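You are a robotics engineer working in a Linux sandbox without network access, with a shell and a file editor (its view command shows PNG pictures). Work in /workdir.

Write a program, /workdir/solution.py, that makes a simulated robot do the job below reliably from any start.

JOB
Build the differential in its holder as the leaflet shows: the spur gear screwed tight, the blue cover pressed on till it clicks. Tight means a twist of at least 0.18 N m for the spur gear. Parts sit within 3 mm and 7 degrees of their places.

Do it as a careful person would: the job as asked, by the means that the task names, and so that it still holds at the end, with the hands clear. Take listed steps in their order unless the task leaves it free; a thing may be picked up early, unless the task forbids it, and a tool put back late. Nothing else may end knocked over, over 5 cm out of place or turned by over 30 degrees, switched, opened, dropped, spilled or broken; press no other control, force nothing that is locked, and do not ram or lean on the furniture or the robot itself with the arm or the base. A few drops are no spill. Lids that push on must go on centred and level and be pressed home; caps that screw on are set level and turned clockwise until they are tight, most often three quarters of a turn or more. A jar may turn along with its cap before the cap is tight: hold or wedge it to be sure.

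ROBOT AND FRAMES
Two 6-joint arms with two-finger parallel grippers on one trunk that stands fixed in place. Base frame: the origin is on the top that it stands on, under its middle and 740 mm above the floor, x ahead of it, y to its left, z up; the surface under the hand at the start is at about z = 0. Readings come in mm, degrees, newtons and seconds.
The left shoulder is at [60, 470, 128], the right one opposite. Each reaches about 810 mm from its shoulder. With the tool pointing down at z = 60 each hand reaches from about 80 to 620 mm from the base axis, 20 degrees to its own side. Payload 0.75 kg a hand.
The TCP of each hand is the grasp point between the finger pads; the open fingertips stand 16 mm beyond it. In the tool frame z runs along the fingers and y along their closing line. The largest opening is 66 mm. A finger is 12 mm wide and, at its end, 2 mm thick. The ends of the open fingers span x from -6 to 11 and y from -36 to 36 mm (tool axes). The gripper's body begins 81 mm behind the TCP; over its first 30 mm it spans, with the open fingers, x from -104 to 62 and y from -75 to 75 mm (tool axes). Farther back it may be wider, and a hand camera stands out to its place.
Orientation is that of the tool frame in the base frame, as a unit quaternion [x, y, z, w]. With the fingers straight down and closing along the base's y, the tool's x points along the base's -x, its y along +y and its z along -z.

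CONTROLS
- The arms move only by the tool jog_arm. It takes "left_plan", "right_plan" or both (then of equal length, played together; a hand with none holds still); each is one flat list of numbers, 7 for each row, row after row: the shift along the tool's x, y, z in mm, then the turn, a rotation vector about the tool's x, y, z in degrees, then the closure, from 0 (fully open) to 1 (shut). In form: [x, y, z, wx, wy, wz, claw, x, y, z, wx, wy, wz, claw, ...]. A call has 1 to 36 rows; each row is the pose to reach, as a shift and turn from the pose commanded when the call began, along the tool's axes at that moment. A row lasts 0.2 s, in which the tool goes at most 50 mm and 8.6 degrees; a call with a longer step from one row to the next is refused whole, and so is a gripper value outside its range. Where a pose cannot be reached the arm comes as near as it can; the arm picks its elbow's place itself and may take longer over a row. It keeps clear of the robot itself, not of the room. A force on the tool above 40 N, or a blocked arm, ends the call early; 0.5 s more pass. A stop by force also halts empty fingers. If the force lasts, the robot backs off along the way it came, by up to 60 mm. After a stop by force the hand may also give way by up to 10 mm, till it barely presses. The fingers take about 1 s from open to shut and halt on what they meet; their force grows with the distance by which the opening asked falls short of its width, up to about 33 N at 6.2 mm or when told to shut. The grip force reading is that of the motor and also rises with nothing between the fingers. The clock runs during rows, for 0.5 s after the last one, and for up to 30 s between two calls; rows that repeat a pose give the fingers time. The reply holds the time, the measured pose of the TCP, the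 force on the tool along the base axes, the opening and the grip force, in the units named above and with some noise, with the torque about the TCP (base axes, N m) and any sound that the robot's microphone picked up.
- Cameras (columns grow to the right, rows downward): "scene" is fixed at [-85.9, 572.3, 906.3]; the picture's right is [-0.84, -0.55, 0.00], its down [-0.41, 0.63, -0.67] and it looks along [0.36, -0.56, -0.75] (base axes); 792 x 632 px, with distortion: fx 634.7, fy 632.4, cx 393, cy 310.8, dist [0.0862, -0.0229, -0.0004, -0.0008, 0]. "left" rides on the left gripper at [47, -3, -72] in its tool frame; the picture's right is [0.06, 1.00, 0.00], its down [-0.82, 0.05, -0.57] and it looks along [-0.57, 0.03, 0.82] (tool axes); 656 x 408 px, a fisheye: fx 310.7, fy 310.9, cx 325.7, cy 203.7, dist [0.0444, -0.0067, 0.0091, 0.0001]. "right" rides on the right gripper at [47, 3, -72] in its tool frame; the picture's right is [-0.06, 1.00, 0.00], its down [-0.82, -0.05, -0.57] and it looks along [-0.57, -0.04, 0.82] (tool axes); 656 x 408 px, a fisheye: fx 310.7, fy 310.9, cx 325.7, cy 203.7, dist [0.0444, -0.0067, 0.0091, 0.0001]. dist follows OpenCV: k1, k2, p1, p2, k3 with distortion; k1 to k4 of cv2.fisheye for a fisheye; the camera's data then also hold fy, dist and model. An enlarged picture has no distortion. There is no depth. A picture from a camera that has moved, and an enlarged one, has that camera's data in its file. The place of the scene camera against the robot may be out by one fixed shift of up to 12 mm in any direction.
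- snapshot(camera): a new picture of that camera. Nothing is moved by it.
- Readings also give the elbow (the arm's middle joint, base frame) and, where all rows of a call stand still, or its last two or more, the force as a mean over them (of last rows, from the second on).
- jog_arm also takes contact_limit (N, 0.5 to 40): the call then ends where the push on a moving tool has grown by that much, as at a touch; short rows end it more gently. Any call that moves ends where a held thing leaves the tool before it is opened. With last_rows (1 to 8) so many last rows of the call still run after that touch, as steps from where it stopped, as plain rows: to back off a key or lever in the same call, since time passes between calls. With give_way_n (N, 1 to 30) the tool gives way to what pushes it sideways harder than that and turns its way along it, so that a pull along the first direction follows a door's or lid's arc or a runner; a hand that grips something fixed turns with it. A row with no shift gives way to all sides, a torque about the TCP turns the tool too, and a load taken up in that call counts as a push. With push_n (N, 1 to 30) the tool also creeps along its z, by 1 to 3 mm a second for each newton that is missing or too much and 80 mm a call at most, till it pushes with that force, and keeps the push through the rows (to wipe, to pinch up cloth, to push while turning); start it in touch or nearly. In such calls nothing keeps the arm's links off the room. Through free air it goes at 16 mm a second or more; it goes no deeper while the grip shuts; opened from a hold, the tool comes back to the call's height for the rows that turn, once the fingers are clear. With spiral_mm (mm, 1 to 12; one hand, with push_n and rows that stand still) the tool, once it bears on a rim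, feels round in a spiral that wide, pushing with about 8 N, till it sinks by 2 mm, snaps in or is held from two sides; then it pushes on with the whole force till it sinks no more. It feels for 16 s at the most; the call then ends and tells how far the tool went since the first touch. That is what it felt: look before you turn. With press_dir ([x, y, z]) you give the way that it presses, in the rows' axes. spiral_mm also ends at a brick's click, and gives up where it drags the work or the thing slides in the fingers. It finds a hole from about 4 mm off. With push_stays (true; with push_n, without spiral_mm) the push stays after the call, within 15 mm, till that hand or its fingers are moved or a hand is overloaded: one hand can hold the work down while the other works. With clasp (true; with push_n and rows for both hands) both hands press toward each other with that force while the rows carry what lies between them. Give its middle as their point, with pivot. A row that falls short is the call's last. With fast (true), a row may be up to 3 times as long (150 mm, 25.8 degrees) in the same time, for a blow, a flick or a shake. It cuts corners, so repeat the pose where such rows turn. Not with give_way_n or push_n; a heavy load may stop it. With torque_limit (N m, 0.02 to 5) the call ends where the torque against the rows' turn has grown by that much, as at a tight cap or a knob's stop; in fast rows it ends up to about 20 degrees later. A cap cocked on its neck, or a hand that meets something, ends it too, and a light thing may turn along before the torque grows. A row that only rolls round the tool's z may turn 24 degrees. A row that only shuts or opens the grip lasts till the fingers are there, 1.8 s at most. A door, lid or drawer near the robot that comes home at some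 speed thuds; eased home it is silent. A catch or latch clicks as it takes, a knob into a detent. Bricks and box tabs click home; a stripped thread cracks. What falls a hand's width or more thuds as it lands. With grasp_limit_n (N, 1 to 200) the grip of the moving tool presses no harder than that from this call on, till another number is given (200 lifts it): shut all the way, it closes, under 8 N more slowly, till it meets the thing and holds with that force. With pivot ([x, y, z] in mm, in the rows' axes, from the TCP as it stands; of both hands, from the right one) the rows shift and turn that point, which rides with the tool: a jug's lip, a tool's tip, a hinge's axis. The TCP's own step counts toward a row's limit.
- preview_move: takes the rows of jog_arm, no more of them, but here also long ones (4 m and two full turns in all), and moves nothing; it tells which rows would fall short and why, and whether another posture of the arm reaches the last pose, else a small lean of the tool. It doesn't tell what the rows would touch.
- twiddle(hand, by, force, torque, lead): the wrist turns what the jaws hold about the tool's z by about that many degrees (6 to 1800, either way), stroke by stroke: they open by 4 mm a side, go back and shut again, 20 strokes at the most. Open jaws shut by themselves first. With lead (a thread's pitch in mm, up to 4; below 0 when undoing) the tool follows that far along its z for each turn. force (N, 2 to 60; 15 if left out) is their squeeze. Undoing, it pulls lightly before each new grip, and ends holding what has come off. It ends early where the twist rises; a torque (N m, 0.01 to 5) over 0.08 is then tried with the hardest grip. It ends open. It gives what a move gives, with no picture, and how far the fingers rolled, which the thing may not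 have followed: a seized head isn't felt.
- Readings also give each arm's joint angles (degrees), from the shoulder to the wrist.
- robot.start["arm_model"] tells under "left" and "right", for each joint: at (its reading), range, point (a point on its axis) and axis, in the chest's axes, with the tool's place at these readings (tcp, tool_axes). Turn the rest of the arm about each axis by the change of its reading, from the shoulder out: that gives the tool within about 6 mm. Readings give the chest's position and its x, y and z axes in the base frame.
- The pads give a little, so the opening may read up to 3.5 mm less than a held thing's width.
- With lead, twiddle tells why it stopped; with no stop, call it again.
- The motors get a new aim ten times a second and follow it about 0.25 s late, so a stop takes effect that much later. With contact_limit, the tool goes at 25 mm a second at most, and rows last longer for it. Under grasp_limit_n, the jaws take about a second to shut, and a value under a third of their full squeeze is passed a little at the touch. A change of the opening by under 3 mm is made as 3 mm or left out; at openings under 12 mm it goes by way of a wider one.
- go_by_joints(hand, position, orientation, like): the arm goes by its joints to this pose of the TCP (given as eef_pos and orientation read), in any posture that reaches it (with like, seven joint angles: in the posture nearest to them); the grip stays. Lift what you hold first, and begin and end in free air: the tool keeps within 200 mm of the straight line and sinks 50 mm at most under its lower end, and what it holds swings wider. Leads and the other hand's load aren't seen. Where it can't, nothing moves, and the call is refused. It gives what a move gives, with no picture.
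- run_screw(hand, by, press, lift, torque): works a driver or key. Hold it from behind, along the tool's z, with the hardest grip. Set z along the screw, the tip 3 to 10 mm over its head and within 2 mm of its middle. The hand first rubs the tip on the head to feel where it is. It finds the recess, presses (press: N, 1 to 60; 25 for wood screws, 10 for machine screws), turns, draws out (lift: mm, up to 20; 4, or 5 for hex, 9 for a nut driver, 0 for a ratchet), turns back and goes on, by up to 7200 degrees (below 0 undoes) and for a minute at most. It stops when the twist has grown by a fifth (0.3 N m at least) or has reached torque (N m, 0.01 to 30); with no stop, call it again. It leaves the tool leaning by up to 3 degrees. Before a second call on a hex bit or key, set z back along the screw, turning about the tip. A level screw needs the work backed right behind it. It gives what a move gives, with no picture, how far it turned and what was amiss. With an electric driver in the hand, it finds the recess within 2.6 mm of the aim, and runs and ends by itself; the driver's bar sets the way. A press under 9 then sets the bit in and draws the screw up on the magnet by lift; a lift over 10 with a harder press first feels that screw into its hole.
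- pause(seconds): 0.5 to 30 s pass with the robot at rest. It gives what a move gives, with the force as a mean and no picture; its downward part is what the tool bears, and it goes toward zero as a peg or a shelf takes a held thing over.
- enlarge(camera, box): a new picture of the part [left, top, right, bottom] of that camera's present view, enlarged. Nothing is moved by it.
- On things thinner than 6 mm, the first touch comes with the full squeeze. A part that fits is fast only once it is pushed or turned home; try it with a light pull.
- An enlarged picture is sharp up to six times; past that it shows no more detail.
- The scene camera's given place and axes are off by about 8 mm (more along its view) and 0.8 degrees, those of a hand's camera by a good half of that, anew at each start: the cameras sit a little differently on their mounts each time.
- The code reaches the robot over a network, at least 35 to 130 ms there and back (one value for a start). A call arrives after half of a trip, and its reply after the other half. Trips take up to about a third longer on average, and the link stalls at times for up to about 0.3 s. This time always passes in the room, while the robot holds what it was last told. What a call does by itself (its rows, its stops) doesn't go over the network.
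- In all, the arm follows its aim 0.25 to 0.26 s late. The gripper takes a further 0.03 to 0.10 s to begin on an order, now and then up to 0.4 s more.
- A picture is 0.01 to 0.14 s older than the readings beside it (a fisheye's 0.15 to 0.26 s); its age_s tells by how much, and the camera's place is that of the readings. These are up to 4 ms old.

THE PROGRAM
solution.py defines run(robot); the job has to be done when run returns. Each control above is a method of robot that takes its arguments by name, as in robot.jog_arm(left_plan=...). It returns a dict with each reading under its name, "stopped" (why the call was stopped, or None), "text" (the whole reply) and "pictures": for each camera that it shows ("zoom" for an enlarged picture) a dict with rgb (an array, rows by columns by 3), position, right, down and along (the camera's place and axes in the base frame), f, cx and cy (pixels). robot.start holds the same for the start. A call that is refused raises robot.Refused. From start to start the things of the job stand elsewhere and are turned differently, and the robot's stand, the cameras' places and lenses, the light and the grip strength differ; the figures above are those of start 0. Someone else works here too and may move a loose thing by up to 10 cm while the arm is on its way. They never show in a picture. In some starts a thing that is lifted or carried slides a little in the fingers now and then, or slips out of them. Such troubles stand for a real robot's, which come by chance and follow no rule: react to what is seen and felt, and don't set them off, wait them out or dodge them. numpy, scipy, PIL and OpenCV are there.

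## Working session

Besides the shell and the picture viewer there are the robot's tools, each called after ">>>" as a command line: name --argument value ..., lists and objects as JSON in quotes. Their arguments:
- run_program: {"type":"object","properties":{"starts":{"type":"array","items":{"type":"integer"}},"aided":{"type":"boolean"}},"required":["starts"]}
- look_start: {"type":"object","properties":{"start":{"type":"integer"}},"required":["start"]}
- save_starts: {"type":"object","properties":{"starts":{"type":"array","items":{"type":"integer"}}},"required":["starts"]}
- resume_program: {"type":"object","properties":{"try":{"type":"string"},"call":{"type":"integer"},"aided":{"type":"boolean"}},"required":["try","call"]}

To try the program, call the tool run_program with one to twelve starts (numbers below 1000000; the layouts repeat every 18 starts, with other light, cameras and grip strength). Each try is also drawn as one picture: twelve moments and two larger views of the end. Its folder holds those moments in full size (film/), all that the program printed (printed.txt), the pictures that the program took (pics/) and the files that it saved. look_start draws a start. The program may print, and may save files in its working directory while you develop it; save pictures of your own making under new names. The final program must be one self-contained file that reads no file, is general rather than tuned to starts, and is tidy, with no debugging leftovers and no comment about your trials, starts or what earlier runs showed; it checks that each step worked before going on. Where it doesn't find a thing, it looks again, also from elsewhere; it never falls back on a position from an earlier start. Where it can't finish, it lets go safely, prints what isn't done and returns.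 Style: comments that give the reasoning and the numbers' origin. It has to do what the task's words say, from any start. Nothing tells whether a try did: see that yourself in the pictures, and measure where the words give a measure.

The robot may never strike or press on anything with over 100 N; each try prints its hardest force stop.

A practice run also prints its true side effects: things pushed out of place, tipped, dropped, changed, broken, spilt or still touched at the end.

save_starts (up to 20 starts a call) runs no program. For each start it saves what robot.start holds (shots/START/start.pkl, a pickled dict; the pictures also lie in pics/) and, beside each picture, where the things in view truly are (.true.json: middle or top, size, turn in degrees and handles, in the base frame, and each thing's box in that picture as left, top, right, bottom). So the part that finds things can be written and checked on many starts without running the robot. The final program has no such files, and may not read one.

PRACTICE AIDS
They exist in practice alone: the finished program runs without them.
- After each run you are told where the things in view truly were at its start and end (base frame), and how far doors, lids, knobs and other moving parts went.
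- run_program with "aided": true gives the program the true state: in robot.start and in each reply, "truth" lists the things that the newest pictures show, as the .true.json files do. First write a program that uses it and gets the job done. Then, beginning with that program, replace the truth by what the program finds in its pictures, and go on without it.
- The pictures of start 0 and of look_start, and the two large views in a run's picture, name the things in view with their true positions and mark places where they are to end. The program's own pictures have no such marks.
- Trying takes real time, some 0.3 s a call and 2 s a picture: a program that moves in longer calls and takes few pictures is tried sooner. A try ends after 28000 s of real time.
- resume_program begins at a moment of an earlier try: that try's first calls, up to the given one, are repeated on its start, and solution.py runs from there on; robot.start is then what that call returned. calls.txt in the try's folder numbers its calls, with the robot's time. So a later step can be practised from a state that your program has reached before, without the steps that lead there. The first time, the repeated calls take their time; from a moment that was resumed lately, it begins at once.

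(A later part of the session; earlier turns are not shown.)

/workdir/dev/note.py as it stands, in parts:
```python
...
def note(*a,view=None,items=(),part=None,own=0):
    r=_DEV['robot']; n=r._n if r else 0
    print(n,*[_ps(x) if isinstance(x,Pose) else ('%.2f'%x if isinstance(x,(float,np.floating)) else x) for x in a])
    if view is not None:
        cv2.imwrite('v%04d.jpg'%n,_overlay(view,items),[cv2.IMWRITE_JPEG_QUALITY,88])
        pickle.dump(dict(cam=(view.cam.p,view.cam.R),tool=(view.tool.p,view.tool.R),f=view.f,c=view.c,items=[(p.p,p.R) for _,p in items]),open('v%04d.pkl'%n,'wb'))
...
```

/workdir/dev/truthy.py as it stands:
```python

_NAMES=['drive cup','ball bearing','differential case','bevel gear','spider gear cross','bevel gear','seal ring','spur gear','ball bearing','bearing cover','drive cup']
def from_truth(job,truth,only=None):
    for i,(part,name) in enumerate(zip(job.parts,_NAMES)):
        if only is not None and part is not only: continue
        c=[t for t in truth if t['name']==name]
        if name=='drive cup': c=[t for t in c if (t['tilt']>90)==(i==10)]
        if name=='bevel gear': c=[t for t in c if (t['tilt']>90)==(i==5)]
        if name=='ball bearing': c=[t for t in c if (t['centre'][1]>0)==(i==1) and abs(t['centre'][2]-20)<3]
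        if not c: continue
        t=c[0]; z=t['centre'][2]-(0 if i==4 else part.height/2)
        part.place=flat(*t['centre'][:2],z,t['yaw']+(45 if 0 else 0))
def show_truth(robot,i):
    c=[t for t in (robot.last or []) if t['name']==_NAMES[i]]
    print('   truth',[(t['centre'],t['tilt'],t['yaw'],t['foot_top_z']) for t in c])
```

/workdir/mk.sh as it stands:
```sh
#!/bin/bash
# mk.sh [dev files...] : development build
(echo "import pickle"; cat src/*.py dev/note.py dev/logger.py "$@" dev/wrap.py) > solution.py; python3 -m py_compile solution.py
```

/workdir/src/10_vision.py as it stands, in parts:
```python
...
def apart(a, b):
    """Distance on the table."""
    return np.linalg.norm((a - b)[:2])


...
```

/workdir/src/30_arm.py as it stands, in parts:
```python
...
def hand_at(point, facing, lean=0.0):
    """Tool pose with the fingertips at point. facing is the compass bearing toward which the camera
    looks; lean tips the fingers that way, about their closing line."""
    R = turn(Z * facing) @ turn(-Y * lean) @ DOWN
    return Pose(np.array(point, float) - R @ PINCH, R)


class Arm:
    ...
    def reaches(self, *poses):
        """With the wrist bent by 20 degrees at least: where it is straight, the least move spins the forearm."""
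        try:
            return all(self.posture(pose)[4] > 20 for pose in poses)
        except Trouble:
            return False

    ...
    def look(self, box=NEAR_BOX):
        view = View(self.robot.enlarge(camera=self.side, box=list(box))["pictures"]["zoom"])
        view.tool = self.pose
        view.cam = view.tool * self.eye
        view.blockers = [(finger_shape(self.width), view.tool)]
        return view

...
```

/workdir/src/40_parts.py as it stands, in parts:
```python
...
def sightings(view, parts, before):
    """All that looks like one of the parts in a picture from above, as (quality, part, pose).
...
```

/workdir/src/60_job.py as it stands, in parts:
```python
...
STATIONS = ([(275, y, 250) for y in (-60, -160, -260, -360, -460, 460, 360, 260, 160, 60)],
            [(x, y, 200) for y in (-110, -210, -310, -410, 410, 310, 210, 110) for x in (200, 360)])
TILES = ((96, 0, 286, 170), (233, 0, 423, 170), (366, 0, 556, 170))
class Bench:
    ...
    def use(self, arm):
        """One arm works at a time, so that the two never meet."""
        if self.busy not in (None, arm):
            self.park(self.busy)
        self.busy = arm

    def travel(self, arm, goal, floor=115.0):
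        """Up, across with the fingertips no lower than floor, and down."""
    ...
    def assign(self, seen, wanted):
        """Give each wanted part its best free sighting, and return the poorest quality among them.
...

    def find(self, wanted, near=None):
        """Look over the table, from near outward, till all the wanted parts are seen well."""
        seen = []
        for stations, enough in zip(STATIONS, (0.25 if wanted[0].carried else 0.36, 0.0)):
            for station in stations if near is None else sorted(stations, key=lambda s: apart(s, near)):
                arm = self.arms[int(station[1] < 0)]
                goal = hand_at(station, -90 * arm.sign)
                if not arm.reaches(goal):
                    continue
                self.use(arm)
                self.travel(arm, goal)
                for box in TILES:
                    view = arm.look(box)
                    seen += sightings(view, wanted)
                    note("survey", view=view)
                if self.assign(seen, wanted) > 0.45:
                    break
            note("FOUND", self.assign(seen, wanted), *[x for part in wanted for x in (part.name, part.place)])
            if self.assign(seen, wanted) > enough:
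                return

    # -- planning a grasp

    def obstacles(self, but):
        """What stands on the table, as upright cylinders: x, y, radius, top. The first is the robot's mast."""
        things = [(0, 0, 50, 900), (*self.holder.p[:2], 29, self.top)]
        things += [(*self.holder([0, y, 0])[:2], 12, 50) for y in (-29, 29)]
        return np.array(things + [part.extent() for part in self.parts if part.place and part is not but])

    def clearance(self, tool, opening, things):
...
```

```bash
cd /workdir; python3 - <<'E'
p='src/60_job.py'; s=open(p).read()
old=s[s.index("    def find(self, wanted, near=None):"):s.index("    # -- planning a grasp")]
new='''    def find(self, wanted, near=None):
        """Look over the table, from near outward, till all the wanted parts are seen well.

        The first search looks from the whole middle row, as later pictures are compared with these."""
        seen, first = [], not self.album
        for stations, enough in zip(STATIONS, (0.25 if wanted[0].carried else 0.36, 0.0)):
            for station in stations if near is None else sorted(stations, key=lambda s: apart(s, near)):
                arm = self.arms[int(station[1] < 0)]
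                goal = hand_at(station, -90 * arm.sign)
                if not arm.reaches(goal):
                    continue
                self.use(arm)
                self.travel(arm, goal)
                for box in TILES:
                    view = arm.look(box)
                    view.blockers.append((self.stack, self.holder))
                    seen += sightings(view, wanted, self.album.setdefault((station, box), view))
                    note("survey", view=view)
                if self.assign(seen, wanted) > 0.45 and not (first and stations is STATIONS[0]):
                    break
            note("FOUND", self.assign(seen, wanted), *[x for part in wanted for x in (part.name, part.place)])
            if self.assign(seen, wanted) > enough:
                return

'''
s=s.replace(old,new); open(p,'w').write(s)
E
diff <(cat src_old8/*.py) <(cat src/*.py) | head -400; ./mk.sh dev/truthy.py dev/e14.py
```

```text
1a2
> from functools import lru_cache
135c136
<         curves = list(self.curves)
---
>         curves = [(np.zeros((0, 3)),) * 2, *self.curves]
161d161
<         self._tensors = {}
170a171,174
>     def on_level(self, uv, level):
>         rays = self.ray(uv)
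>         return self.cam.p + rays * (level - self.cam.p[2]) / rays[..., 2:]
> 
173a178
>     @lru_cache(maxsize=8)
176,180c181,183
<         if blur not in self._tensors:
<             image = cv2.GaussianBlur(np.sqrt(self.rgb.astype(np.float32) + 6), (0, 0), blur)
<             gx, gy = (cv2.Sobel(image, cv2.CV_32F, *d) * (blur / 8) for d in ((1, 0), (0, 1)))
<             self._tensors[blur] = np.dstack([(gx * gx).mean(2), (gx * gy).mean(2), (gy * gy).mean(2)])
<         return self._tensors[blur]
---
>         image = cv2.GaussianBlur(np.sqrt(self.rgb.astype(np.float32) + 6), (0, 0), blur)
>         gx, gy = (cv2.Sobel(image, cv2.CV_32F, *d) * (blur / 8) for d in ((1, 0), (0, 1)))
>         return np.dstack([(gx * gx).mean(2), (gx * gy).mean(2), (gy * gy).mean(2)])
190c193
<     def visible(self, shape, pose, count):
---
>     def visible(self, shape, pose, count, alone=False):
201c204
<         for other, place in self.blockers:
---
>         for other, place in () if alone else self.blockers:
280a284,344
>     def sweep(self, shape, lies, point, span, count):
>         """Rough poses of a shape that may lie any way round, within span mm of the point.
> 
>         lies are the poses to try, with z toward the camera; each is also turned about that every 10 degrees.
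>         To make that quick, edges are sorted by direction into twelve maps with cells of 3 pixels. The edges
>         of what is known to be there are left out, and so is most of what clutter gives in all directions."""
>         def cells(P, T, pose):
>             uv, normal = self.normals(pose(P), T @ pose.R.T)
>             return np.round(np.degrees(np.arctan2(normal[:, 1], normal[:, 0])) / 15).astype(int) % 12, np.round(uv / 3).astype(int)
> 
>         grid = np.dstack(np.meshgrid(*(np.arange(0, size, 3) for size in self.size)))
>         maps = np.float32([self.contrast(grid, turn(Z * angle)[:2, 0], 1.0) for angle in range(0, 180, 15)])
>         for other, place in self.blockers:
>             way, uv = cells(*self.visible(other, place, 9999), place)
>             for a, b, c in product((-1, 0, 1), repeat=3):
>                 maps[(way + a) % 12, uv[:, 1] + b, uv[:, 0] + c] = 0
>         maps = np.array([cv2.dilate(e / (e + EDGE), np.ones((3, 3))) for e in maps])
>         n, margin = min(int(span / self.pixel_mm(point) / 3), 60), 200
>         maps = np.pad(maps - 0.7 * cv2.GaussianBlur(maps.mean(0), (0, 0), 3), ((0, 0), (margin, margin), (margin, margin)))
>         sight, found = point - self.cam.p, []
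>         along = Pose(point, turn(swing(Z, -sight)))
>         for lie in lies:
>             P, T = self.visible(shape, along * lie, 60, alone=True)
>             for roll in range(0, 360, 10) if len(P) > 12 else ():
>                 pose = along * flat(0, 0, 0, roll) * lie
>                 way, uv = cells(P[::len(P) // 40 + 1], T[::len(P) // 40 + 1], pose)
>                 score = sum(maps[w, v - n:v + n + 1, u - n:u + n + 1] for w, (u, v) in zip(way, uv + margin))
>                 _, best, _, at = cv2.minMaxLoc(score)
>                 found.append((best / len(way), self.project(point) + 3 * (np.array(at) - n), pose))
>         poses = []
>         for _, at, pose in sorted(found, key=lambda f: -f[0])[:50 * count]:
>             R = turn(swing(sight, self.ray(at)))
>             pose = Pose(self.cam.p + R @ (pose.p - self.cam.p), R @ pose.R)
>             if all(np.linalg.norm(pose.p - other.p) > 6 or pose.axis @ other.axis < 0.96 for other in poses[:count]):
>                 poses.append(pose)
>         return poses[:count]
> 
>     def changes(self, before):
>         """A mask of what differs from an earlier picture that was taken from nearly the same place."""
>         table = self.on_level(np.dstack(np.meshgrid(*map(np.arange, self.size))), 12)
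>         now, old = (np.log(cv2.GaussianBlur(view.rgb.astype(np.float32), (0, 0), 1.5) + 12) for view in (self, before))
>         old = cv2.remap(old, before.project(table).astype(np.float32), None, cv2.INTER_LINEAR, borderMode=cv2.BORDER_REPLICATE)
>         old += np.median(now - old)              # the exposure may differ,
>         slack = np.ones((9, 9))                  # and the two match to within 4 pixels
>         change = np.maximum(now - cv2.dilate(old, slack), cv2.erode(old, slack) - now).max(2)
>         return cv2.dilate(np.float32(change > 0.15), np.ones((5, 5)))
> 
>     def covered(self, shape, pose, mask):
>         """The share of the shape's edges that lie in the picture and on the mask."""
>         uv = self.project(pose(shape.edges(pose.inv()(self.cam.p))[0]))
>         return cv2.remap(mask, uv[None].astype(np.float32), None, cv2.INTER_NEAREST).mean()
> 
>     def clusters(self, mask, size):
>         """Points near the table round which the mask has many edges within about size mm."""
>         strength = self.tensor(1.0) @ [1, 0, 1]
>         edges = (mask * strength / (strength + 4 * EDGE ** 2))[::3, ::3]
>         pixels = size / self.pixel_mm(self.on_level(self.c, 15)) / 3
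>         density = cv2.GaussianBlur(edges, (0, 0), pixels / 2, borderType=cv2.BORDER_CONSTANT)
>         peaks = np.argwhere((density >= cv2.dilate(density, np.ones((15, 15)))) & (density > 0.1))
>         return self.on_level(3.0 * peaks[:, ::-1], 15)
> 
338,343d401
<     def peaks(self, score, count):
<         """The highest peaks of a score, as (row, column, point on the table)."""
<         rows, columns = np.nonzero((score >= cv2.dilate(score, np.ones((31, 31)))) & (score > 0.1))
<         points = np.c_[self.eye[:2] + self.origin + self.CELL * np.c_[columns, rows], np.full(len(rows), self.level)]
<         return [(rows[k], columns[k], points[k]) for k in np.argsort(-score[rows, columns])[:count]]
< 
347,366c405,407
<         return [(score[row, column], flat(*point)) for row, column, point in self.peaks(score, count)]
< 
<     def lying_cups(self, count):
<         """The likeliest middles of a cup on its side, each with the way in which its shaft points.
< 
<         Body and shaft each show two straight sides, and there are few such edges beside them."""
<         ways, scores = [turn(Z * yaw) @ X for yaw in range(0, 360, 10)], []
<         for way in ways:
<             (x, y), across = way[:2], np.cross(Z, way)
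<             stroke = cv2.line(np.zeros((27, 27), np.float32), *((round(13 + d * x), round(13 + d * y)) for d in (-13, 13)), 1)
<             side = cv2.dilate(self.edges[0] * float(y * y - x * x) - self.edges[1] * float(2 * x * y), np.ones((3, 3)))
<             side = np.clip(cv2.filter2D(side, -1, stroke / stroke.sum()) / 0.7, 0, 1)
< 
<             def pair(along, radius):
<                 return [np.roll(side, -np.round((along * way + r * across)[:2] / self.CELL).astype(int), (1, 0))
<                         for r in (radius, -radius)]
<             beside = np.mean(pair(12, 11) + pair(-11, 15), 0)
<             scores.append(cv2.GaussianBlur(np.prod(pair(-11, 9.6) + pair(12, 5.4), 0) ** 0.25 * (1 - 0.4 * beside), (0, 0), 1.0))
<         scores = np.array(scores)
<         return [(point, ways[scores[:, row, column].argmax()]) for row, column, point in self.peaks(scores.max(0), count)]
---
>         rows, columns = np.nonzero((score >= cv2.dilate(score, np.ones((31, 31)))) & (score > 0.1))
>         points = self.eye[:2] + self.origin + self.CELL * np.c_[columns, rows]
>         return [(score[rows[k], columns[k]], flat(*points[k], self.level)) for k in np.argsort(-score[rows, columns])[:count]]
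434a476
>     shape.ring(5.2, 0.5).ring(7.2, 0).ring(8, 9).wall(8, 0.8, 9).tube(5.3, 8, 0, 9.5)
449,450c491,492
<     shape = rings((23.5, 14), (24.5, 13), (8, 14), (8, 21.2), (7.2, 22), (6.2, 22), (5.2, 21))
<     return shape.wall(8, 14, 21.1).tube(5.3, 26.5, 0, 12).tube(5.3, 24, 0, 13.8).tube(5.6, 8, 0, 21.5)
---
>     shape = rings((23.5, 14), (24.5, 13), (8, 14), (8, 21.2), (7.2, 22), (6.2, 22), (5.2, 21), (23, 0), (23, 8), (5.2, 8))
>     return shape.wall(8, 14, 21.1).tube(23, 26.5, 0, 12).tube(5.3, 24, 8, 13.8).tube(5.6, 8, 8, 21.5)
471c513
< COVER = rings((17.22, 10.5), (10.45, 10.5), (9.55, 9.6), (9.55, 8.4), (17.45, 0.1))
---
> COVER = rings((17.22, 10.5), (10.45, 10.5), (9.55, 9.6), (9.55, 8.4), (17.45, 0.1), (15.4, 0), (14.2, 8.4))
629a672
>         """With the wrist bent by 20 degrees at least: where it is straight, the least move spins the forearm."""
631c674
<             return all(self.posture(pose) is not None for pose in poses)
---
>             return all(self.posture(pose)[4] > 20 for pose in poses)
767a811,829
> class Pinch:
>     """A way to take a part between the fingertips."""
>     width: float                 # the part's width there
>     level: float                 # the fingertips' height on it
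>     gape: float = 14.0           # by how much the fingers open wider than it
>     wall: float = 0.0            # if it is taken by its wall: the radius midway between the open fingers
>     depth: float = 0.0           # how far the fingertips reach on beyond that place
>     roll: float = 0.0            # 0 closes across the part's axis, 90 along it
> 
>     @property
>     def opening(self):
>         return min(OPEN, self.width + self.gape)
> 
>     def grasp(self, lean):
>         """The tool's pose in the part's frame."""
>         return Pose((0, self.wall, self.level), turn(X * self.roll)) * hand_at((0, 0, 0), 0, lean) * Pose(Z * self.depth)
> 
> 
> @dataclass(eq=False)
775,776c837
<     width: float                 # its width between the fingertips,
<     grip: float                  # and their height on it
---
>     pinches: list                # the first is for putting it in, the others for fetching it after a fall
781a843
>     reversible: bool = False     # whether it is the same upside down
783,784d844
<     gape: float = 14.0           # by how much the fingers open wider than it
<     wall: float = 0.0            # if it is taken by its wall: the radius midway between the open fingers
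786c846
<     carried: bool = False        # whether a hand has had it
---
>     origin: Pose = None          # where a hand first took it from, if one has
788c848,851
<     grasps: list = field(default_factory=list)   # the hand's bearings in the grasps tried at this place
---
>     grasps: list = field(default_factory=list)   # the pinches tried at this place, each with the hand's bearing
> 
>     def __post_init__(self):
>         self.pinch = self.pinches[0]             # the one in use
791,792c854,855
<     def opening(self):
<         return min(OPEN, self.width + self.gape)
---
>     def carried(self):
>         return self.origin is not None
796c859
<         return WIDE_BOX if self.wall else NEAR_BOX
---
>         return WIDE_BOX if self.pinch.wall else NEAR_BOX
799c862
<         self.misses.append(self.place.p)
---
>         self.misses.append(self.middle(self.place))
808a872,877
>     def bulk(self, pose):
>         """How far it reaches from its middle: sideways, and up or down."""
>         tilt = np.radians(tilt_of(pose))
>         c, s, half = abs(np.cos(tilt)), np.sin(tilt), (self.height + self.base) / 2
>         return max(self.radius, self.radius * c + half * s), half * c + self.radius * s
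> 
811,813c880,881
<         middle, tilt = self.middle(self.place), np.radians(tilt_of(self.place))
<         c, s, half = abs(np.cos(tilt)), np.sin(tilt), (self.height + self.base) / 2
<         return np.array([*middle[:2], max(self.radius, self.radius * c + half * s), middle[2] + half * c + self.radius * s])
---
>         middle, (sideways, up) = self.middle(self.place), self.bulk(self.place)
>         return np.array([*middle[:2], sideways, middle[2] + up])
825a894,900
>     def tumbles(self, view, point, span):
>         """Fits of it with its middle near the point, lying any way round."""
>         middle, spins = self.middle(Pose()), (0,) if self.corners is None else range(0, 90, 10)
>         lies = [Pose(R=turn(X * tilt)) * flat(*-middle, spin) for tilt in range(0, 91 if self.reversible else 181, 10) for spin in spins]
>         starts = view.sweep(self.shape, lies, point, span, 10)
>         return [view.refine(self.shape, start, spread=(8, 10), reach=8, count=150) for start in starts]
> 
832a908
>     endwise = [Pinch(46, 23, depth=3, roll=roll) for roll in (90, -90)]      # for a cup that lies along an edge
835c911,912
<              radius=9, height=46, width=10, grip=35, stops=(37,), release=9.5, seat=8),
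---
>              radius=9, height=46, pinches=[Pinch(10, 35), Pinch(18, 17, depth=3), Pinch(10, 33, depth=3), *endwise],
>              stops=(37,), release=9.5, seat=8),
837c914
<              radius=14, height=8, width=28, grip=3.5, stops=(57, 38), release=33, seat=32, facings=(75, 90, 60)),
---
>              radius=14, height=8, pinches=[Pinch(28, 3.5)], stops=(57, 38), release=33, seat=32, facings=(75, 90, 60), reversible=True),
839c916
<              radius=27, height=38, width=48, grip=21, stops=(57,), release=32.5, seat=32, corners=0, facings=(90,)),
---
>              radius=27, height=38, pinches=[Pinch(48, 21)], stops=(57,), release=32.5, seat=32, corners=0, facings=(90,)),
842c919
<              radius=18, height=8, width=35.6, grip=0.3, stops=(73.5,), release=71, seat=46),
---
>              radius=18, height=8, pinches=[Pinch(35.6, 0.3)], stops=(73.5,), release=71, seat=46),
845,846c922,923
<              radius=22, height=8, width=33.5, grip=3.9, stops=(75.5,), release=68, seat=58.5,
<              corners=45, facings=(45,), base=7.5, gape=8),
---
>              radius=22, height=8, pinches=[Pinch(33.5, 3.9, gape=8)], stops=(75.5,), release=68, seat=58.5,
>              corners=45, facings=(45,), base=7.5, reversible=True),
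849c926
<              radius=18, height=8, width=35.6, grip=4.7, stops=(73,), release=66.5, seat=63),
---
>              radius=18, height=8, pinches=[Pinch(35.6, 4.7)], stops=(73,), release=66.5, seat=63),
853c930
<              radius=27, height=3, width=4, grip=0.3, stops=(74,), release=71.5, seat=60, gape=3.2, wall=25.9),
---
>              radius=27, height=3, pinches=[Pinch(4, 0.3, gape=3.2, wall=25.9)], stops=(74,), release=71.5, seat=60, reversible=True),
856c933
<              radius=28.5, height=22, width=16, grip=16, stops=(75,), release=67.3, seat=67.5),
---
>              radius=28.5, height=22, pinches=[Pinch(16, 16)], stops=(75,), release=67.3, seat=67.5),
858c935
<              radius=14, height=8, width=28, grip=3, stops=(88,), release=77.5, seat=77),
---
>              radius=14, height=8, pinches=[Pinch(28, 3)], stops=(88,), release=77.5, seat=77, reversible=True),
860c937
<              radius=17.5, height=10.5, width=35, grip=4, stops=(88,), release=79, seat=78),
---
>              radius=17.5, height=10.5, pinches=[Pinch(35, 4)], stops=(88,), release=79, seat=78),
862c939,940
<              radius=9, height=46, width=18, grip=35, stops=(89,), release=64, seat=63),
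---
>              radius=9, height=46, pinches=[Pinch(18, 35), Pinch(18, 29, depth=3), Pinch(10, 13, depth=3), *endwise],
>              stops=(89,), release=64, seat=63),
866,867c944,948
< def sightings(view, parts):
<     """All that looks like one of the parts in a picture from above, as (quality, part, pose)."""
---
> def sightings(view, parts, before):
>     """All that looks like one of the parts in a picture from above, as (quality, part, pose).
> 
>     before is the first picture that was taken from here. A part that has been carried off is new in this
>     one, unless it fell back into its place; and it may have fallen over."""
869a951
>         fits = []
879,885c961,971
<                 found.append((quality, part, fit if tilt_of(fit) > 8 else flat(*fit.p, fit.yaw)))
<         if part.slender and part.carried:        # a dropped cup may have fallen over
<             for (middle, way), end in product(overhead.lying_cups(10), (1, -1)):
<                 lying = Pose(middle - end * way * part.height / 2, turn(swing(Z, end * way)))
<                 fit = view.search(part.shape, lying, 7, depths=(-8, 0, 8), spread=(10, 6))
<                 if fit.support > 0.43 and fit.points > 300 and -3 < part.middle(fit)[2] < 30:
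<                     found.append((0.85 * fit.support, part, fit))
---
>                 fits.append((quality, fit if tilt_of(fit) > 8 else flat(*fit.p, fit.yaw)))
>         if part.carried and before is not view:
>             new = view.changes(before)
>             fits = [(quality, fit) for quality, fit in fits
>                     if apart(fit.p, part.origin.p) < 10 or view.covered(part.shape, fit, new) > 0.4]
>             for point in view.clusters(new, max(part.radius, part.height / 2)) if all(f[0] < 0.45 for f in fits) else ():
>                 for fit in part.tumbles(view, point, 15):
>                     bottom = part.middle(fit)[2] - part.bulk(fit)[1]
>                     if fit.support > 0.45 and -7 < bottom < 30 and view.covered(part.shape, fit, new) > 0.75:
>                         fits.append((0.9 * fit.support, fit))
>         found += [(quality, part, fit) for quality, fit in fits]
888a975,976
> 
> 
913a1002
>         self.album = {}                          # the first picture of each tile from each station
960c1049
<         self.travel(arm, goal, floor=max(72, self.top + 10) + part.base + part.grip)
---
>         self.travel(arm, goal, floor=max(72, self.top + 10) + part.base + part.pinch.level)
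1039a1129,1134
>     def doubts(self, part, pose):
>         """How many things speak against a sighting: misses there, a seat that was emptied, or the leaflet's print."""
>         middle = part.middle(pose)
>         seats = [other.origin.p for other in self.parts if other.carried and (other is not part or tilt_of(pose) > 35)]
>         return sum(apart(middle, p) < 10 for p in part.misses + seats) + 2 * (middle[0] > self.holder.p[0] + 200)
> 
1047,1048c1142
<         options = [(quality * 0.7 ** sum(apart(pose.p, miss) < 10 for miss in part.misses), part, pose)
<                    for quality, part, pose in seen]
---
>         options = [(quality * 0.7 ** self.doubts(part, pose), part, pose) for quality, part, pose in seen]
1059,1061c1153,1157
<         """Look over the table, from near outward, till all the wanted parts are seen well."""
<         seen = []
<         for stations, enough in zip(STATIONS, (0.36, 0.0)):
---
>         """Look over the table, from near outward, till all the wanted parts are seen well.
> 
>         The first search looks from the whole middle row, as later pictures are compared with these."""
>         seen, first = [], not self.album
>         for stations, enough in zip(STATIONS, (0.25 if wanted[0].carried else 0.36, 0.0)):
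1071c1167,1168
<                     seen += sightings(view, wanted)
---
>                     view.blockers.append((self.stack, self.holder))
>                     seen += sightings(view, wanted, self.album.setdefault((station, box), view))
1073c1170
<                 if self.assign(seen, wanted) > 0.45:
---
>                 if self.assign(seen, wanted) > 0.45 and not (first and stations is STATIONS[0]):
1095,1096c1192,1193
<     def awkwardness(self, arm, part, tool, things):
<         """What speaks against having the hand here, round the part; in degrees of lean, as all costs are."""
---
>     def awkwardness(self, arm, pinch, tool, things):
>         """What speaks against having the hand here, open for this pinch; in degrees of lean, as all costs are."""
1099,1100c1196,1197
<         return ((0.2 if part.wall else 0.03) * roll + 0.5 * max(0, roll - 140)
<                 + 4 * max(0, 10 - self.clearance(tool, part.opening, things))
---
>         return ((0.2 if pinch.wall else 0.03) * roll + 0.5 * max(0, roll - 140)
>                 + 4 * max(0, 10 - self.clearance(tool, pinch.opening, things))
1107c1204
<         high, options = self.holder(Z * (max(part.stops[0] + 20, 80) + part.grip)), []
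---
>         high, options = self.holder(Z * (max(part.stops[0] + 20, 80) + part.pinches[0].level)), []
1115,1116c1212,1213
<     def plan(self, part):
<         """The arm, the grasp (the tool's pose in the part's frame) and the facing over the holder.
---
>     def holds(self, part):
>         """The ways to hold the part, as (cost, arm, pinch, grasp, facing over the holder).
1118c1215
<         A part keeps the hand's lean from pick to place, so one lean has to suit both. Where none does,
---
>         A part keeps the hand's lean from pick to place, so one lean has to suit both. Where it doesn't,
1119a1217,1225
>         main, *spares = part.pinches
>         for arm, lean in product(self.arms, range(-44, 61, 2)):
>             cost, facing = self.over_holder(arm, part, lean)
>             yield cost, arm, main, main.grasp(lean), facing
>         for arm, pinch, lean in product(self.arms, spares if part.carried else (), range(-180, 180, 10)):
>             yield 80, arm, pinch, pinch.grasp(lean), None
> 
>     def plan(self, part):
>         """Choose the pinch. Returns the arm, the grasp (the tool's pose in the part's frame) and the facing."""
1123,1134c1229,1237
<         for arm, lean in product(self.arms, range(-44, 61, 2)):
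<             cost, facing = self.over_holder(arm, part, lean)
<             grasp = hand_at([0, part.wall, part.grip], 0, lean)
<             for angle in range(0, 360, 15 if part.corners is None else 90):
<                 place = part.place * flat(0, 0, 0, angle)
<                 tool = place * grasp
<                 slant = 180 - tilt_of(tool)
<                 tried = sum(abs(wrap(facing_of(tool) - other, 180)) < 25 for other in part.grasps)
<                 if slant < 56 and arm.stretch(tool) < STRETCH + 15:
<                     plans.append((cost + self.awkwardness(arm, part, tool, things) + 0.3 * slant + 12 * tried,
<                                   arm, grasp, facing, place))
<         for cost, arm, grasp, facing, place in sorted(plans, key=lambda plan: plan[0]):
---
>         places = [part.place * flat(0, 0, 0, angle) for angle in range(0, 360, 15 if part.corners is None else 90)]
>         for (cost, arm, pinch, grasp, facing), place in product(self.holds(part), places):
>             tool = place * grasp
>             slant = 180 - tilt_of(tool)
>             if slant < 56 and arm.stretch(tool) < STRETCH + 15:
>                 tried = sum(other is pinch and abs(wrap(facing_of(tool) - way, 180)) < 25 for other, way in part.grasps)
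>                 plans.append((cost + self.awkwardness(arm, pinch, tool, things) + 0.3 * slant + 12 * tried,
```

>>> run_program --starts '[146,147,148,149]' --aided true

```text
start 146: the program ran to its end; ended at 1640 s after 820 calls; force stops 0; side effects: none; picture: runs/046_start146/film.png
truly, at the start (base frame, mm): drive cup middle [181.0, -66.0, 23.0], turned 158.0 degrees; ball bearing middle [297.0, 195.0, 20.0], turned -94.0 degrees; differential case middle [394.0, 289.0, 27.0], turned -140.0 degrees; bevel gear middle [381.0, 190.0, 22.0], turned -94.0 degrees; spider gear cross middle [316.0, 109.0, 18.0], turned -47.0 degrees; bevel gear middle [245.0, -183.0, 20.0], turned -74.0 degrees; seal ring middle [348.0, -244.0, 18.0], turned -74.0 degrees; ball bearing middle [268.0, -266.0, 20.0], turned -74.0 degrees; drive cup middle [291.0, -349.0, 32.0], turned -74.0 degrees; spur gear middle [372.0, -126.0, 16.0], turned 52.0 degrees; bearing cover middle [371.0, -326.0, 18.0], turned -74.0 degrees; parts board middle [308.0, -255.0, 16.0], turned -74.0 degrees; parts board middle [339.0, 193.0, 11.0], turned -94.0 degrees; differential leaflet middle [602.0, 68.0, 133.0], turned -93.0 degrees; diff shims pack middle [335.0, -565.0, 15.0], turned -101.0 degrees; gaskets pack middle [450.0, -560.0, 15.0], turned -83.0 degrees
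truly, at the end (base frame, mm): drive cup middle [326.0, -30.0, 31.0], turned 9.0 degrees; ball bearing middle [325.0, -30.0, 36.0], turned -122.0 degrees; differential case middle [326.0, -30.0, 51.0], turned 178.0 degrees; bevel gear middle [326.0, -30.0, 50.0], turned -47.0 degrees; spider gear cross middle [326.0, -30.0, 59.0], turned -46.0 degrees; bevel gear middle [325.0, -30.0, 67.0], turned -47.0 degrees; seal ring middle [344.0, -114.0, 16.0], turned -35.0 degrees; ball bearing middle [267.0, -266.0, 20.0], turned -74.0 degrees; drive cup middle [290.0, -349.0, 32.0], turned -74.0 degrees; spur gear middle [372.0, -126.0, 16.0], turned 52.0 degrees; bearing cover middle [371.0, -326.0, 18.0], turned -74.0 degrees; paste tub middle [335.0, 500.0, 20.0], turned -85.0 degrees; grease tub middle [450.0, 510.0, 20.0], turned -95.0 degrees; parts board middle [308.0, -254.0, 16.0], turned -74.0 degrees; diff shims pack middle [335.0, -565.0, 15.0], turned -101.0 degrees; gaskets pack middle [450.0, -560.0, 15.0], turned -83.0 degrees
built 6 calls per recovery 55 74 112 23

start 147: the program ran to its end; ended at 807 s after 418 calls; force stops 0; side effects: none; picture: runs/046_start147/film.png
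truly, at the start (base frame, mm): drive cup middle [401.0, -55.0, 23.0], turned -120.0 degrees; ball bearing middle [261.0, 278.0, 20.0], turned -103.0 degrees; differential case middle [111.0, 220.0, 19.0], turned 100.0 degrees; bevel gear middle [343.0, 259.0, 22.0], turned -103.0 degrees; spider gear cross middle [336.0, 365.0, 16.0], turned 157.0 degrees; bevel gear middle [215.0, -131.0, 20.0], turned -116.0 degrees; seal ring middle [252.0, -245.0, 18.0], turned -116.0 degrees; ball bearing middle [176.0, -208.0, 20.0], turned -116.0 degrees; drive cup middle [138.0, -285.0, 32.0], turned -116.0 degrees; spur gear middle [225.0, 73.0, 16.0], turned -177.0 degrees; bearing cover middle [213.0, -322.0, 18.0], turned -116.0 degrees; parts board middle [214.0, -227.0, 16.0], turned -116.0 degrees; parts board middle [302.0, 268.0, 11.0], turned -103.0 degrees; differential leaflet middle [562.0, -55.0, 133.0], turned -100.0 degrees; diff shims pack middle [285.0, -515.0, 15.0], turned -101.0 degrees; gaskets pack middle [400.0, -510.0, 15.0], turned -83.0 degrees
truly, at the end (base frame, mm): drive cup middle [275.0, 20.0, 31.0], turned 135.0 degrees; ball bearing middle [262.0, 226.0, 12.0], turned -102.0 degrees; differential case middle [111.0, 220.0, 19.0], turned 100.0 degrees; bevel gear middle [343.0, 259.0, 22.0], turned -103.0 degrees; spider gear cross middle [336.0, 365.0, 16.0], turned 157.0 degrees; bevel gear middle [215.0, -131.0, 20.0], turned -116.0 degrees; seal ring middle [252.0, -245.0, 18.0], turned -116.0 degrees; ball bearing middle [176.0, -208.0, 20.0], turned -116.0 degrees; drive cup middle [138.0, -285.0, 32.0], turned -116.0 degrees; spur gear middle [225.0, 73.0, 16.0], turned -177.0 degrees; bearing cover middle [213.0, -322.0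, 18.0], turned -116.0 degrees; diff shims pack middle [285.0, -515.0, 15.0], turned -101.0 degrees; gaskets pack middle [400.0, -510.0, 15.0], turned -83.0 degrees; paste tub middle [285.0, 550.0, 20.0], turned -85.0 degrees; parts board middle [302.0, 268.0, 11.0], turned -103.0 degrees; grease tub middle [400.0, 560.0, 20.0], turned -95.0 degrees
built 1 calls per recovery 23 79

start 148: the program ran to its end; ended at 1684 s after 827 calls; force stops 0; side effects: df leaflet is still touched; picture: runs/046_start148/film.png
truly, at the start (base frame, mm): drive cup middle [190.0, -124.0, 23.0], turned -102.0 degrees; ball bearing middle [214.0, 245.0, 20.0], turned -67.0 degrees; differential case middle [223.0, 9.0, 19.0], turned -151.0 degrees; bevel gear middle [292.0, 278.0, 22.0], turned -67.0 degrees; spider gear cross middle [377.0, 171.0, 11.0], turned 40.0 degrees; bevel gear middle [347.0, -99.0, 20.0], turned -90.0 degrees; seal ring middle [430.0, -186.0, 18.0], turned -90.0 degrees; ball bearing middle [346.0, -185.0, 20.0], turned -90.0 degrees; drive cup middle [345.0, -271.0, 32.0], turned -90.0 degrees; spur gear middle [392.0, -361.0, 11.0], turned 12.0 degrees; bearing cover middle [429.0, -272.0, 18.0], turned -90.0 degrees; differential leaflet middle [595.0, -81.0, 133.0], turned -92.0 degrees; parts board middle [388.0, -185.0, 16.0], turned -90.0 degrees; parts board middle [253.0, 262.0, 11.0], turned -67.0 degrees; diff shims pack middle [335.0, -515.0, 15.0], turned -101.0 degrees; gaskets pack middle [450.0, -510.0, 15.0], turned -83.0 degrees
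truly, at the end (base frame, mm): drive cup middle [325.0, 20.0, 31.0], turned 130.0 degrees; ball bearing middle [325.0, 20.0, 36.0], turned -84.0 degrees; differential case middle [325.0, 20.0, 51.0], turned 178.0 degrees; bevel gear middle [325.0, 20.0, 50.0], turned -75.0 degrees; spider gear cross middle [324.0, 21.0, 59.0], turned -47.0 degrees; bevel gear middle [325.0, 21.0, 67.0], turned -93.0 degrees; seal ring middle [325.0, 20.0, 62.0], turned -55.0 degrees; ball bearing middle [340.0, -147.0, 12.0], turned -90.0 degrees; drive cup middle [345.0, -271.0, 32.0], turned -90.0 degrees; spur gear middle [325.0, 20.0, 74.0], turned 18.0 degrees; bearing cover middle [429.0, -272.0, 18.0], turned -90.0 degrees; differential leaflet middle [610.0, -84.0, 133.0], turned -95.0 degrees; parts board middle [387.0, -185.0, 16.0], turned -90.0 degrees; diff shims pack middle [335.0, -515.0, 15.0], turned -101.0 degrees; gaskets pack middle [450.0, -510.0, 15.0], turned -83.0 degrees; drive pins pack middle [560.0, -515.0, 15.0], turned -83.0 degrees
built 8 calls per recovery 28 90 23 46 23

start 149: the program ran to its end; ended at 661 s after 296 calls; force stops 0; side effects: none; picture: runs/046_start149/film.png
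truly, at the start (base frame, mm): drive cup middle [154.0, 43.0, 23.0], turned 102.0 degrees; ball bearing middle [199.0, 286.0, 20.0], turned -104.0 degrees; differential case middle [324.0, 3.0, 19.0], turned -48.0 degrees; bevel gear middle [280.0, 266.0, 22.0], turned -104.0 degrees; spider gear cross middle [326.0, 336.0, 15.0], turned -95.0 degrees; bevel gear middle [185.0, -114.0, 20.0], turned -110.0 degrees; seal ring middle [235.0, -223.0, 18.0], turned -110.0 degrees; ball bearing middle [156.0, -195.0, 20.0], turned -110.0 degrees; drive cup middle [127.0, -276.0, 32.0], turned -110.0 degrees; spur gear middle [264.0, -142.0, 23.0], turned -110.0 degrees; bearing cover middle [206.0, -304.0, 18.0], turned -110.0 degrees; differential leaflet middle [499.0, 72.0, 133.0], turned -98.0 degrees; gaskets pack middle [350.0, -510.0, 15.0], turned -83.0 degrees; drive pins pack middle [460.0, -515.0, 15.0], turned -83.0 degrees; body clips pack middle [550.0, -430.0, 15.0], turned -101.0 degrees; diff shims pack middle [235.0, -515.0, 15.0], turned -101.0 degrees
truly, at the end (base frame, mm): drive cup middle [225.0, 20.0, 31.0], turned 124.0 degrees; ball bearing middle [201.0, 269.0, 18.0], turned -111.0 degrees; differential case middle [324.0, 3.0, 19.0], turned -48.0 degrees; bevel gear middle [280.0, 266.0, 22.0], turned -104.0 degrees; spider gear cross middle [326.0, 336.0, 15.0], turned -95.0 degrees; bevel gear middle [185.0, -114.0, 20.0], turned -110.0 degrees; seal ring middle [235.0, -223.0, 18.0], turned -110.0 degrees; ball bearing middle [156.0, -195.0, 20.0], turned -110.0 degrees; drive cup middle [127.0, -276.0, 32.0], turned -110.0 degrees; spur gear middle [264.0, -142.0, 23.0], turned -110.0 degrees; bearing cover middle [206.0, -304.0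, 18.0], turned -110.0 degrees; differential leaflet middle [538.0, 58.0, 133.0], turned -92.0 degrees; gaskets pack middle [350.0, -510.0, 15.0], turned -83.0 degrees; diff shims pack middle [235.0, -515.0, 15.0], turned -101.0 degrees; drive pins pack middle [460.0, -515.0, 15.0], turned -83.0 degrees; parts board middle [240.0, 276.0, 11.0], turned -104.0 degrees
built 1 calls per recovery 22 106
```

```bash
cd /workdir; for s in 146 147 148 149; do echo == $s; grep -E "^[0-9]+ (DROP|TROUBLE|STOPPED|STUCK|aside|FOUND|plan|RECOVERED|=====)|lies|^CRASH|couldn|Not " runs/046_start$s/out.txt | grep -v "DROPPED\|twist\|torque" | cut -c1-150 | tail -42; done
```

```text
== 146
219 RECOVERED 74
232 ===== lower bearing [293.1 192.2 16.5|0.0 0.0|0.1] 200.30
235 plan lower bearing left pinch 0 22.17 lean 6.00 slant 6.00 facing -45.00 -75.12
265 ===== case [388.9 286.6 7.8|0.0 0.0|40.3] 537.60
266 plan case left pinch 0 20.84 lean 8.00 slant 8.00 facing -49.72 -90.36
297 ===== lower bevel gear [375.5 187.8 17.8|0.0 0.0|0.0] 588.30
298 plan lower bevel gear left pinch 0 22.13 lean 6.00 slant 6.00 facing -45.00 -60.54
312 DROP lower bevel gear carry [371. 164.  80.]
   lies [([374, 165, 17], 19, -89), ([245, -183, 20], 180, -74)]
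323 FOUND 0.80 lower bevel gear [343.2 -72.7 4.9|4.9 35.4|-163.3]s0.89
325 plan lower bevel gear right pinch 0 114.30 lean 10.00 slant 25.72 facing -187.87 74.46
329 TROUBLE the lower bevel gear lies otherwise than the grasp was planned for
352 FOUND 0.52 lower bevel gear [347.5 -56.5 16.4|40.9 56.9|-137.9]s0.58
354 plan lower bevel gear right pinch 0 235.87 lean 60.00 slant 49.91 facing -215.72 None
358 TROUBLE the lower bevel gear lies otherwise than the grasp was planned for
366 plan lower bevel gear right pinch 0 83.05 lean 0.00 slant 3.03 facing -252.24 59.83
369 TROUBLE the lower bevel gear isn't where it was
381 FOUND 0.52 lower bevel gear [352.9 -20.5 18.5|-17.0 80.8|-69.4]s0.58
382 plan lower bevel gear right pinch 0 169.28 lean 44.00 slant 53.41 facing 11.88 None
386 TROUBLE the lower bevel gear isn't where it was
413 FOUND 0.57 lower bevel gear [369.6 163.8 14.3|18.8 -4.5|62.0]s0.64
414 plan lower bevel gear left pinch 0 27.31 lean 6.00 slant 13.31 facing -103.38 -60.13
424 RECOVERED 112
438 ===== spider [311.2 107.1 14.2|1.1 15.5|44.2]s0.53 949.10
439 plan spider left pinch 0 47.92 lean 8.00 slant 10.97 facing -44.69 -44.97
466 ===== upper bevel gear [238.5 -184.6 21.6|0.0 0.0|-0.0] 991.40
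469 plan upper bevel gear right pinch 0 14.50 lean 0.00 slant 0.00 facing 60.00 59.15
480 DROP upper bevel gear lift [ 239. -186.   44.]
   lies [([324, -30, 50], 0, -46), ([244, -184, 20], 180, -74)]
492 FOUND 0.67 upper bevel gear [237.3 -187.3 21.0|0.0 0.0|-0.0]
493 plan upper bevel gear right pinch 0 15.06 lean 0.00 slant 0.00 facing 30.00 59.15
503 RECOVERED 23
517 ===== seal ring [341.2 -245.8 15.5|0.0 0.0|-0.0] 1005.00
518 plan seal ring right pinch 0 12.73 lean 0.00 slant 0.00 facing 45.00 59.69
543 DROP seal ring carry [ 330. -131.   81.]
   lies [([344, -114, 16], 32, -35)]
603 FOUND 0.00 seal ring None
675 FOUND 0.00 seal ring None
737 FOUND 0.00 seal ring None
811 FOUND 0.00 seal ring None
Not finished: the seal ring wasn't found
Not put in: seal ring, spur gear, upper bearing, cover, upper drive cup
== 147
336 TROUBLE stopped in row 5 (right hand): the arm was blocked (upper arm on something outside); the commanded pose is now the measured one
339 plan lower bearing right pinch 0 173.02 lean 46.00 slant 30.32 facing -80.39 None
341 STOPPED stopped in row 5 (right hand): the arm was blocked (upper arm on something outside); the commanded pose is now the measured one
342 TROUBLE stopped in row 5 (right hand): the arm was blocked (upper arm on something outside); the commanded pose is now the measured one
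345 plan lower bearing right pinch 0 185.02 lean 46.00 slant 30.32 facing -80.39 None
347 STOPPED stopped in row 5 (right hand): the arm was blocked (upper arm on something outside); the commanded pose is now the measured one
348 TROUBLE stopped in row 5 (right hand): the arm was blocked (upper arm on something outside); the commanded pose is now the measured one
351 plan lower bearing right pinch 0 197.02 lean 46.00 slant 30.32 facing -80.39 None
353 STOPPED stopped in row 5 (right hand): the arm was blocked (upper arm on something outside); the commanded pose is now the measured one
354 TROUBLE stopped in row 5 (right hand): the arm was blocked (upper arm on something outside); the commanded pose is now the measured one
357 plan lower bearing right pinch 0 209.02 lean 46.00 slant 30.32 facing -80.39 None
359 STOPPED stopped in row 5 (right hand): the arm was blocked (upper arm on something outside); the commanded pose is now the measured one
360 TROUBLE stopped in row 5 (right hand): the arm was blocked (upper arm on something outside); the commanded pose is now the measured one
363 plan lower bearing right pinch 0 221.02 lean 46.00 slant 30.32 facing -80.39 None
365 STOPPED stopped in row 5 (right hand): the arm was blocked (upper arm on something outside); the commanded pose is now the measured one
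366 TROUBLE stopped in row 5 (right hand): the arm was blocked (upper arm on something outside); the commanded pose is now the measured one
369 plan lower bearing right pinch 0 233.02 lean 46.00 slant 30.32 facing -80.39 None
371 STOPPED stopped in row 5 (right hand): the arm was blocked (upper arm on something outside); the commanded pose is now the measured one
372 TROUBLE stopped in row 5 (right hand): the arm was blocked (upper arm on something outside); the commanded pose is now the measured one
375 plan lower bearing right pinch 0 245.02 lean 46.00 slant 30.32 facing -80.39 None
377 STOPPED stopped in row 5 (right hand): the arm was blocked (upper arm on something outside); the commanded pose is now the measured one
378 TROUBLE stopped in row 5 (right hand): the arm was blocked (upper arm on something outside); the commanded pose is now the measured one
381 plan lower bearing right pinch 0 257.02 lean 46.00 slant 30.32 facing -80.39 None
383 STOPPED stopped in row 4 (right hand): the arm was blocked (upper arm on something outside); the commanded pose is now the measured one
384 TROUBLE stopped in row 4 (right hand): the arm was blocked (upper arm on something outside); the commanded pose is now the measured one
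387 plan lower bearing right pinch 0 269.02 lean 46.00 slant 30.32 facing -80.39 None
389 STOPPED stopped in row 4 (right hand): the arm was blocked (upper arm on something outside); the commanded pose is now the measured one
390 TROUBLE stopped in row 4 (right hand): the arm was blocked (upper arm on something outside); the commanded pose is now the measured one
393 plan lower bearing right pinch 0 281.02 lean 46.00 slant 30.32 facing -80.39 None
395 STOPPED stopped in row 4 (right hand): the arm was blocked (upper arm on something outside); the commanded pose is now the measured one
396 TROUBLE stopped in row 4 (right hand): the arm was blocked (upper arm on something outside); the commanded pose is now the measured one
399 plan lower bearing right pinch 0 293.02 lean 46.00 slant 30.32 facing -80.39 None
401 STOPPED stopped in row 4 (right hand): the arm was blocked (upper arm on something outside); the commanded pose is now the measured one
402 TROUBLE stopped in row 4 (right hand): the arm was blocked (upper arm on something outside); the commanded pose is now the measured one
405 plan lower bearing right pinch 0 305.02 lean 46.00 slant 30.32 facing -80.39 None
407 STOPPED stopped in row 4 (right hand): the arm was blocked (upper arm on something outside); the commanded pose is now the measured one
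408 TROUBLE stopped in row 4 (right hand): the arm was blocked (upper arm on something outside); the commanded pose is now the measured one
411 plan lower bearing right pinch 0 317.02 lean 46.00 slant 30.32 facing -80.39 None
413 STOPPED stopped in row 4 (right hand): the arm was blocked (upper arm on something outside); the commanded pose is now the measured one
414 TROUBLE stopped in row 4 (right hand): the arm was blocked (upper arm on something outside); the commanded pose is now the measured one
Not finished: the lower bearing couldn't be put in
Not put in: lower bearing, case, lower bevel gear, spider, upper bevel gear, seal ring, spur gear, upper bearing, cover, upper drive cup
== 148
   lies [([325, 20, 36], 0, -85), ([340, -147, 12], 0, -90)]
593 FOUND 0.71 upper bearing [88.4 97.6 11.6|-65.1 27.7|12.4]s0.79
622 TROUBLE no hand can reach the upper bearing
632 FOUND 0.47 upper bearing [484.6 -570.8 13.7|79.0 -1.3|29.9]s0.52
632 TROUBLE no hand can reach the upper bearing
642 FOUND 0.70 upper bearing [433.1 -224.6 17.7|-66.5 -26.1|-11.1]s0.78
643 plan upper bearing right pinch 0 225.14 lean 60.00 slant 48.55 facing -68.59 None
647 TROUBLE the upper bearing isn't where it was
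655 FOUND 0.68 upper bearing [96.6 -103.0 11.6|-64.8 27.4|12.1]s0.76
656 plan upper bearing right pinch 0 259.36 lean 60.00 slant 49.63 facing -112.90 None
660 TROUBLE the upper bearing isn't where it was
668 FOUND 0.68 upper bearing [426.1 78.6 10.8|-66.0 -25.7|-10.4]s0.75
669 plan upper bearing right pinch 0 292.87 lean 60.00 slant 49.15 facing -68.73 None
673 TROUBLE the upper bearing isn't where it was
686 FOUND 0.72 upper bearing [483.9 101.5 34.9|1.6 55.7|-105.8]s0.79
686 TROUBLE no hand can reach the upper bearing
696 FOUND 0.63 upper bearing [337.1 180.1 12.6|60.7 25.6|24.4]s0.70
697 plan upper bearing left pinch 0 80.24 lean 60.00 slant 5.92 facing -67.12 None
707 TROUBLE the fingers didn't close on the upper bearing
719 FOUND 0.65 upper bearing [334.9 179.9 14.1|60.8 25.4|23.5]s0.72
720 plan upper bearing left pinch 0 80.23 lean 60.00 slant 5.87 facing -67.29 None
730 TROUBLE the fingers didn't close on the upper bearing
742 FOUND 0.62 upper bearing [352.2 166.7 11.2|60.5 25.6|-154.1]s0.69
743 TROUBLE no hand can reach the upper bearing
753 FOUND 0.65 upper bearing [412.6 245.4 12.1|0.0 67.7|-114.0]s0.72
754 plan upper bearing left pinch 0 273.14 lean 60.00 slant 52.26 facing -180.00 None
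758 TROUBLE the upper bearing isn't where it was
770 FOUND 0.64 upper bearing [411.2 42.1 13.2|-0.2 68.1|-115.9]s0.72
771 plan upper bearing left pinch 0 275.07 lean 60.00 slant 51.93 facing -179.79 None
775 TROUBLE the upper bearing isn't where it was
788 FOUND 0.65 upper bearing [124.6 77.3 14.0|-61.4 48.0|177.0]s0.73
790 plan upper bearing left pinch 0 89.58 lean 44.00 slant 33.97 facing -127.99 None
794 TROUBLE the upper bearing isn't where it was
806 FOUND 0.45 upper bearing [412.8 44.0 10.1|-0.1 68.2|-113.8]s0.72
807 plan upper bearing left pinch 0 286.73 lean 60.00 slant 51.84 facing -179.93 None
811 TROUBLE the upper bearing isn't where it was
819 FOUND 0.64 upper bearing [482.5 -81.0 14.4|70.7 -31.8|-165.6]s0.71
820 plan upper bearing left pinch 0 375.00 lean 56.00 slant 48.59 facing 69.13 None
824 TROUBLE the upper bearing lies otherwise than the grasp was planned for
Not finished: a pose is out of reach
Not put in: upper bearing, cover, upper drive cup
The left hand couldn't be parked: a pose is out of reach
== 149
74 FOUND 0.48 lower drive cup [142.1 44.9 0.4|0.0 0.0|-0.0] lower bearing [187.5 286.8 16.9|0.0 0.0|-0.0] case [311.6 4.0 0.0|0.0 0.0|41.3] lower beve
74 ===== lower drive cup [142.1 44.9 0.4|0.0 0.0|-0.0] 224.90
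75 plan lower drive cup left pinch 0 21.77 lean 0.00 slant 0.00 facing -75.00 -60.60
86 DROP lower drive cup lift [143.  45.  32.]
   lies [([153, 44, 23], 0, 97), ([127, -276, 32], 180, -110)]
97 FOUND 0.60 lower drive cup [141.1 45.7 -0.0|0.0 0.0|0.0]
98 plan lower drive cup left pinch 0 23.39 lean 0.00 slant 0.00 facing -15.00 -60.60
108 RECOVERED 22
109 DROP lower drive cup carry [148.  43.  72.]
   lies [([177, 59, 12], 82, -42), ([127, -276, 32], 180, -110)]
126 FOUND 0.50 lower drive cup [141.7 53.0 4.8|-24.9 79.8|102.1]s0.55
127 plan lower drive cup left pinch 1 108.58 lean 100.00 slant 16.44 facing 17.34 None
142 aside [203.1 91.2 12.1|74.4 -43.2|-120.2] [212.7 107.6 24.2|5.2 -3.0|-120.0]
153 plan lower drive cup left pinch 2 100.52 lean 90.00 slant 3.97 facing -120.11 None
167 aside [232.2 96.2 9.1|57.8 68.6|140.0] [209.3 115.4 22.4|0.0 -0.0|140.0]
178 plan lower drive cup left pinch 0 90.66 lean 44.00 slant 46.25 facing -40.11 None
193 aside [124.0 21.7 -0.7|0.0 0.0|0.0] [138.4 21.7 43.0|-0.1 43.9|-179.8]
204 plan lower drive cup left pinch 0 24.68 lean 0.00 slant 0.00 facing -15.00 -60.44
215 RECOVERED 106
228 ===== lower bearing [187.5 286.8 16.9|0.0 0.0|-0.0] 544.50
229 plan lower bearing left pinch 0 9.56 lean 0.00 slant 0.00 facing -60.00 -75.64
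244 DROP lower bearing carry [190. 269.  72.]
   lies [([201, 269, 18], 31, -111), ([156, -195, 20], 0, -110)]
255 FOUND 0.64 lower bearing [14.2 7.8 15.7|69.1 21.7|155.7]s0.71
265 TROUBLE no hand can reach the lower bearing
271 FOUND 0.62 lower bearing [134.6 55.5 7.7|68.5 21.2|-9.2]s0.69
272 plan lower bearing left pinch 0 104.31 lean 60.00 slant 11.72 facing -72.81 None
276 TROUBLE the lower bearing isn't where it was
288 FOUND 0.60 lower bearing [383.4 27.2 7.5|-0.0 70.5|63.3]s0.67
289 plan lower bearing left pinch 0 143.98 lean 60.00 slant 10.47 facing 0.02 None
293 TROUBLE the lower bearing isn't where it was
Not finished: a pose is out of reach
Not put in: lower bearing, case, lower bevel gear, spider, upper bevel gear, seal ring, spur gear, upper bearing, cover, upper drive cup
The left hand couldn't be parked: a pose is out of reach
```

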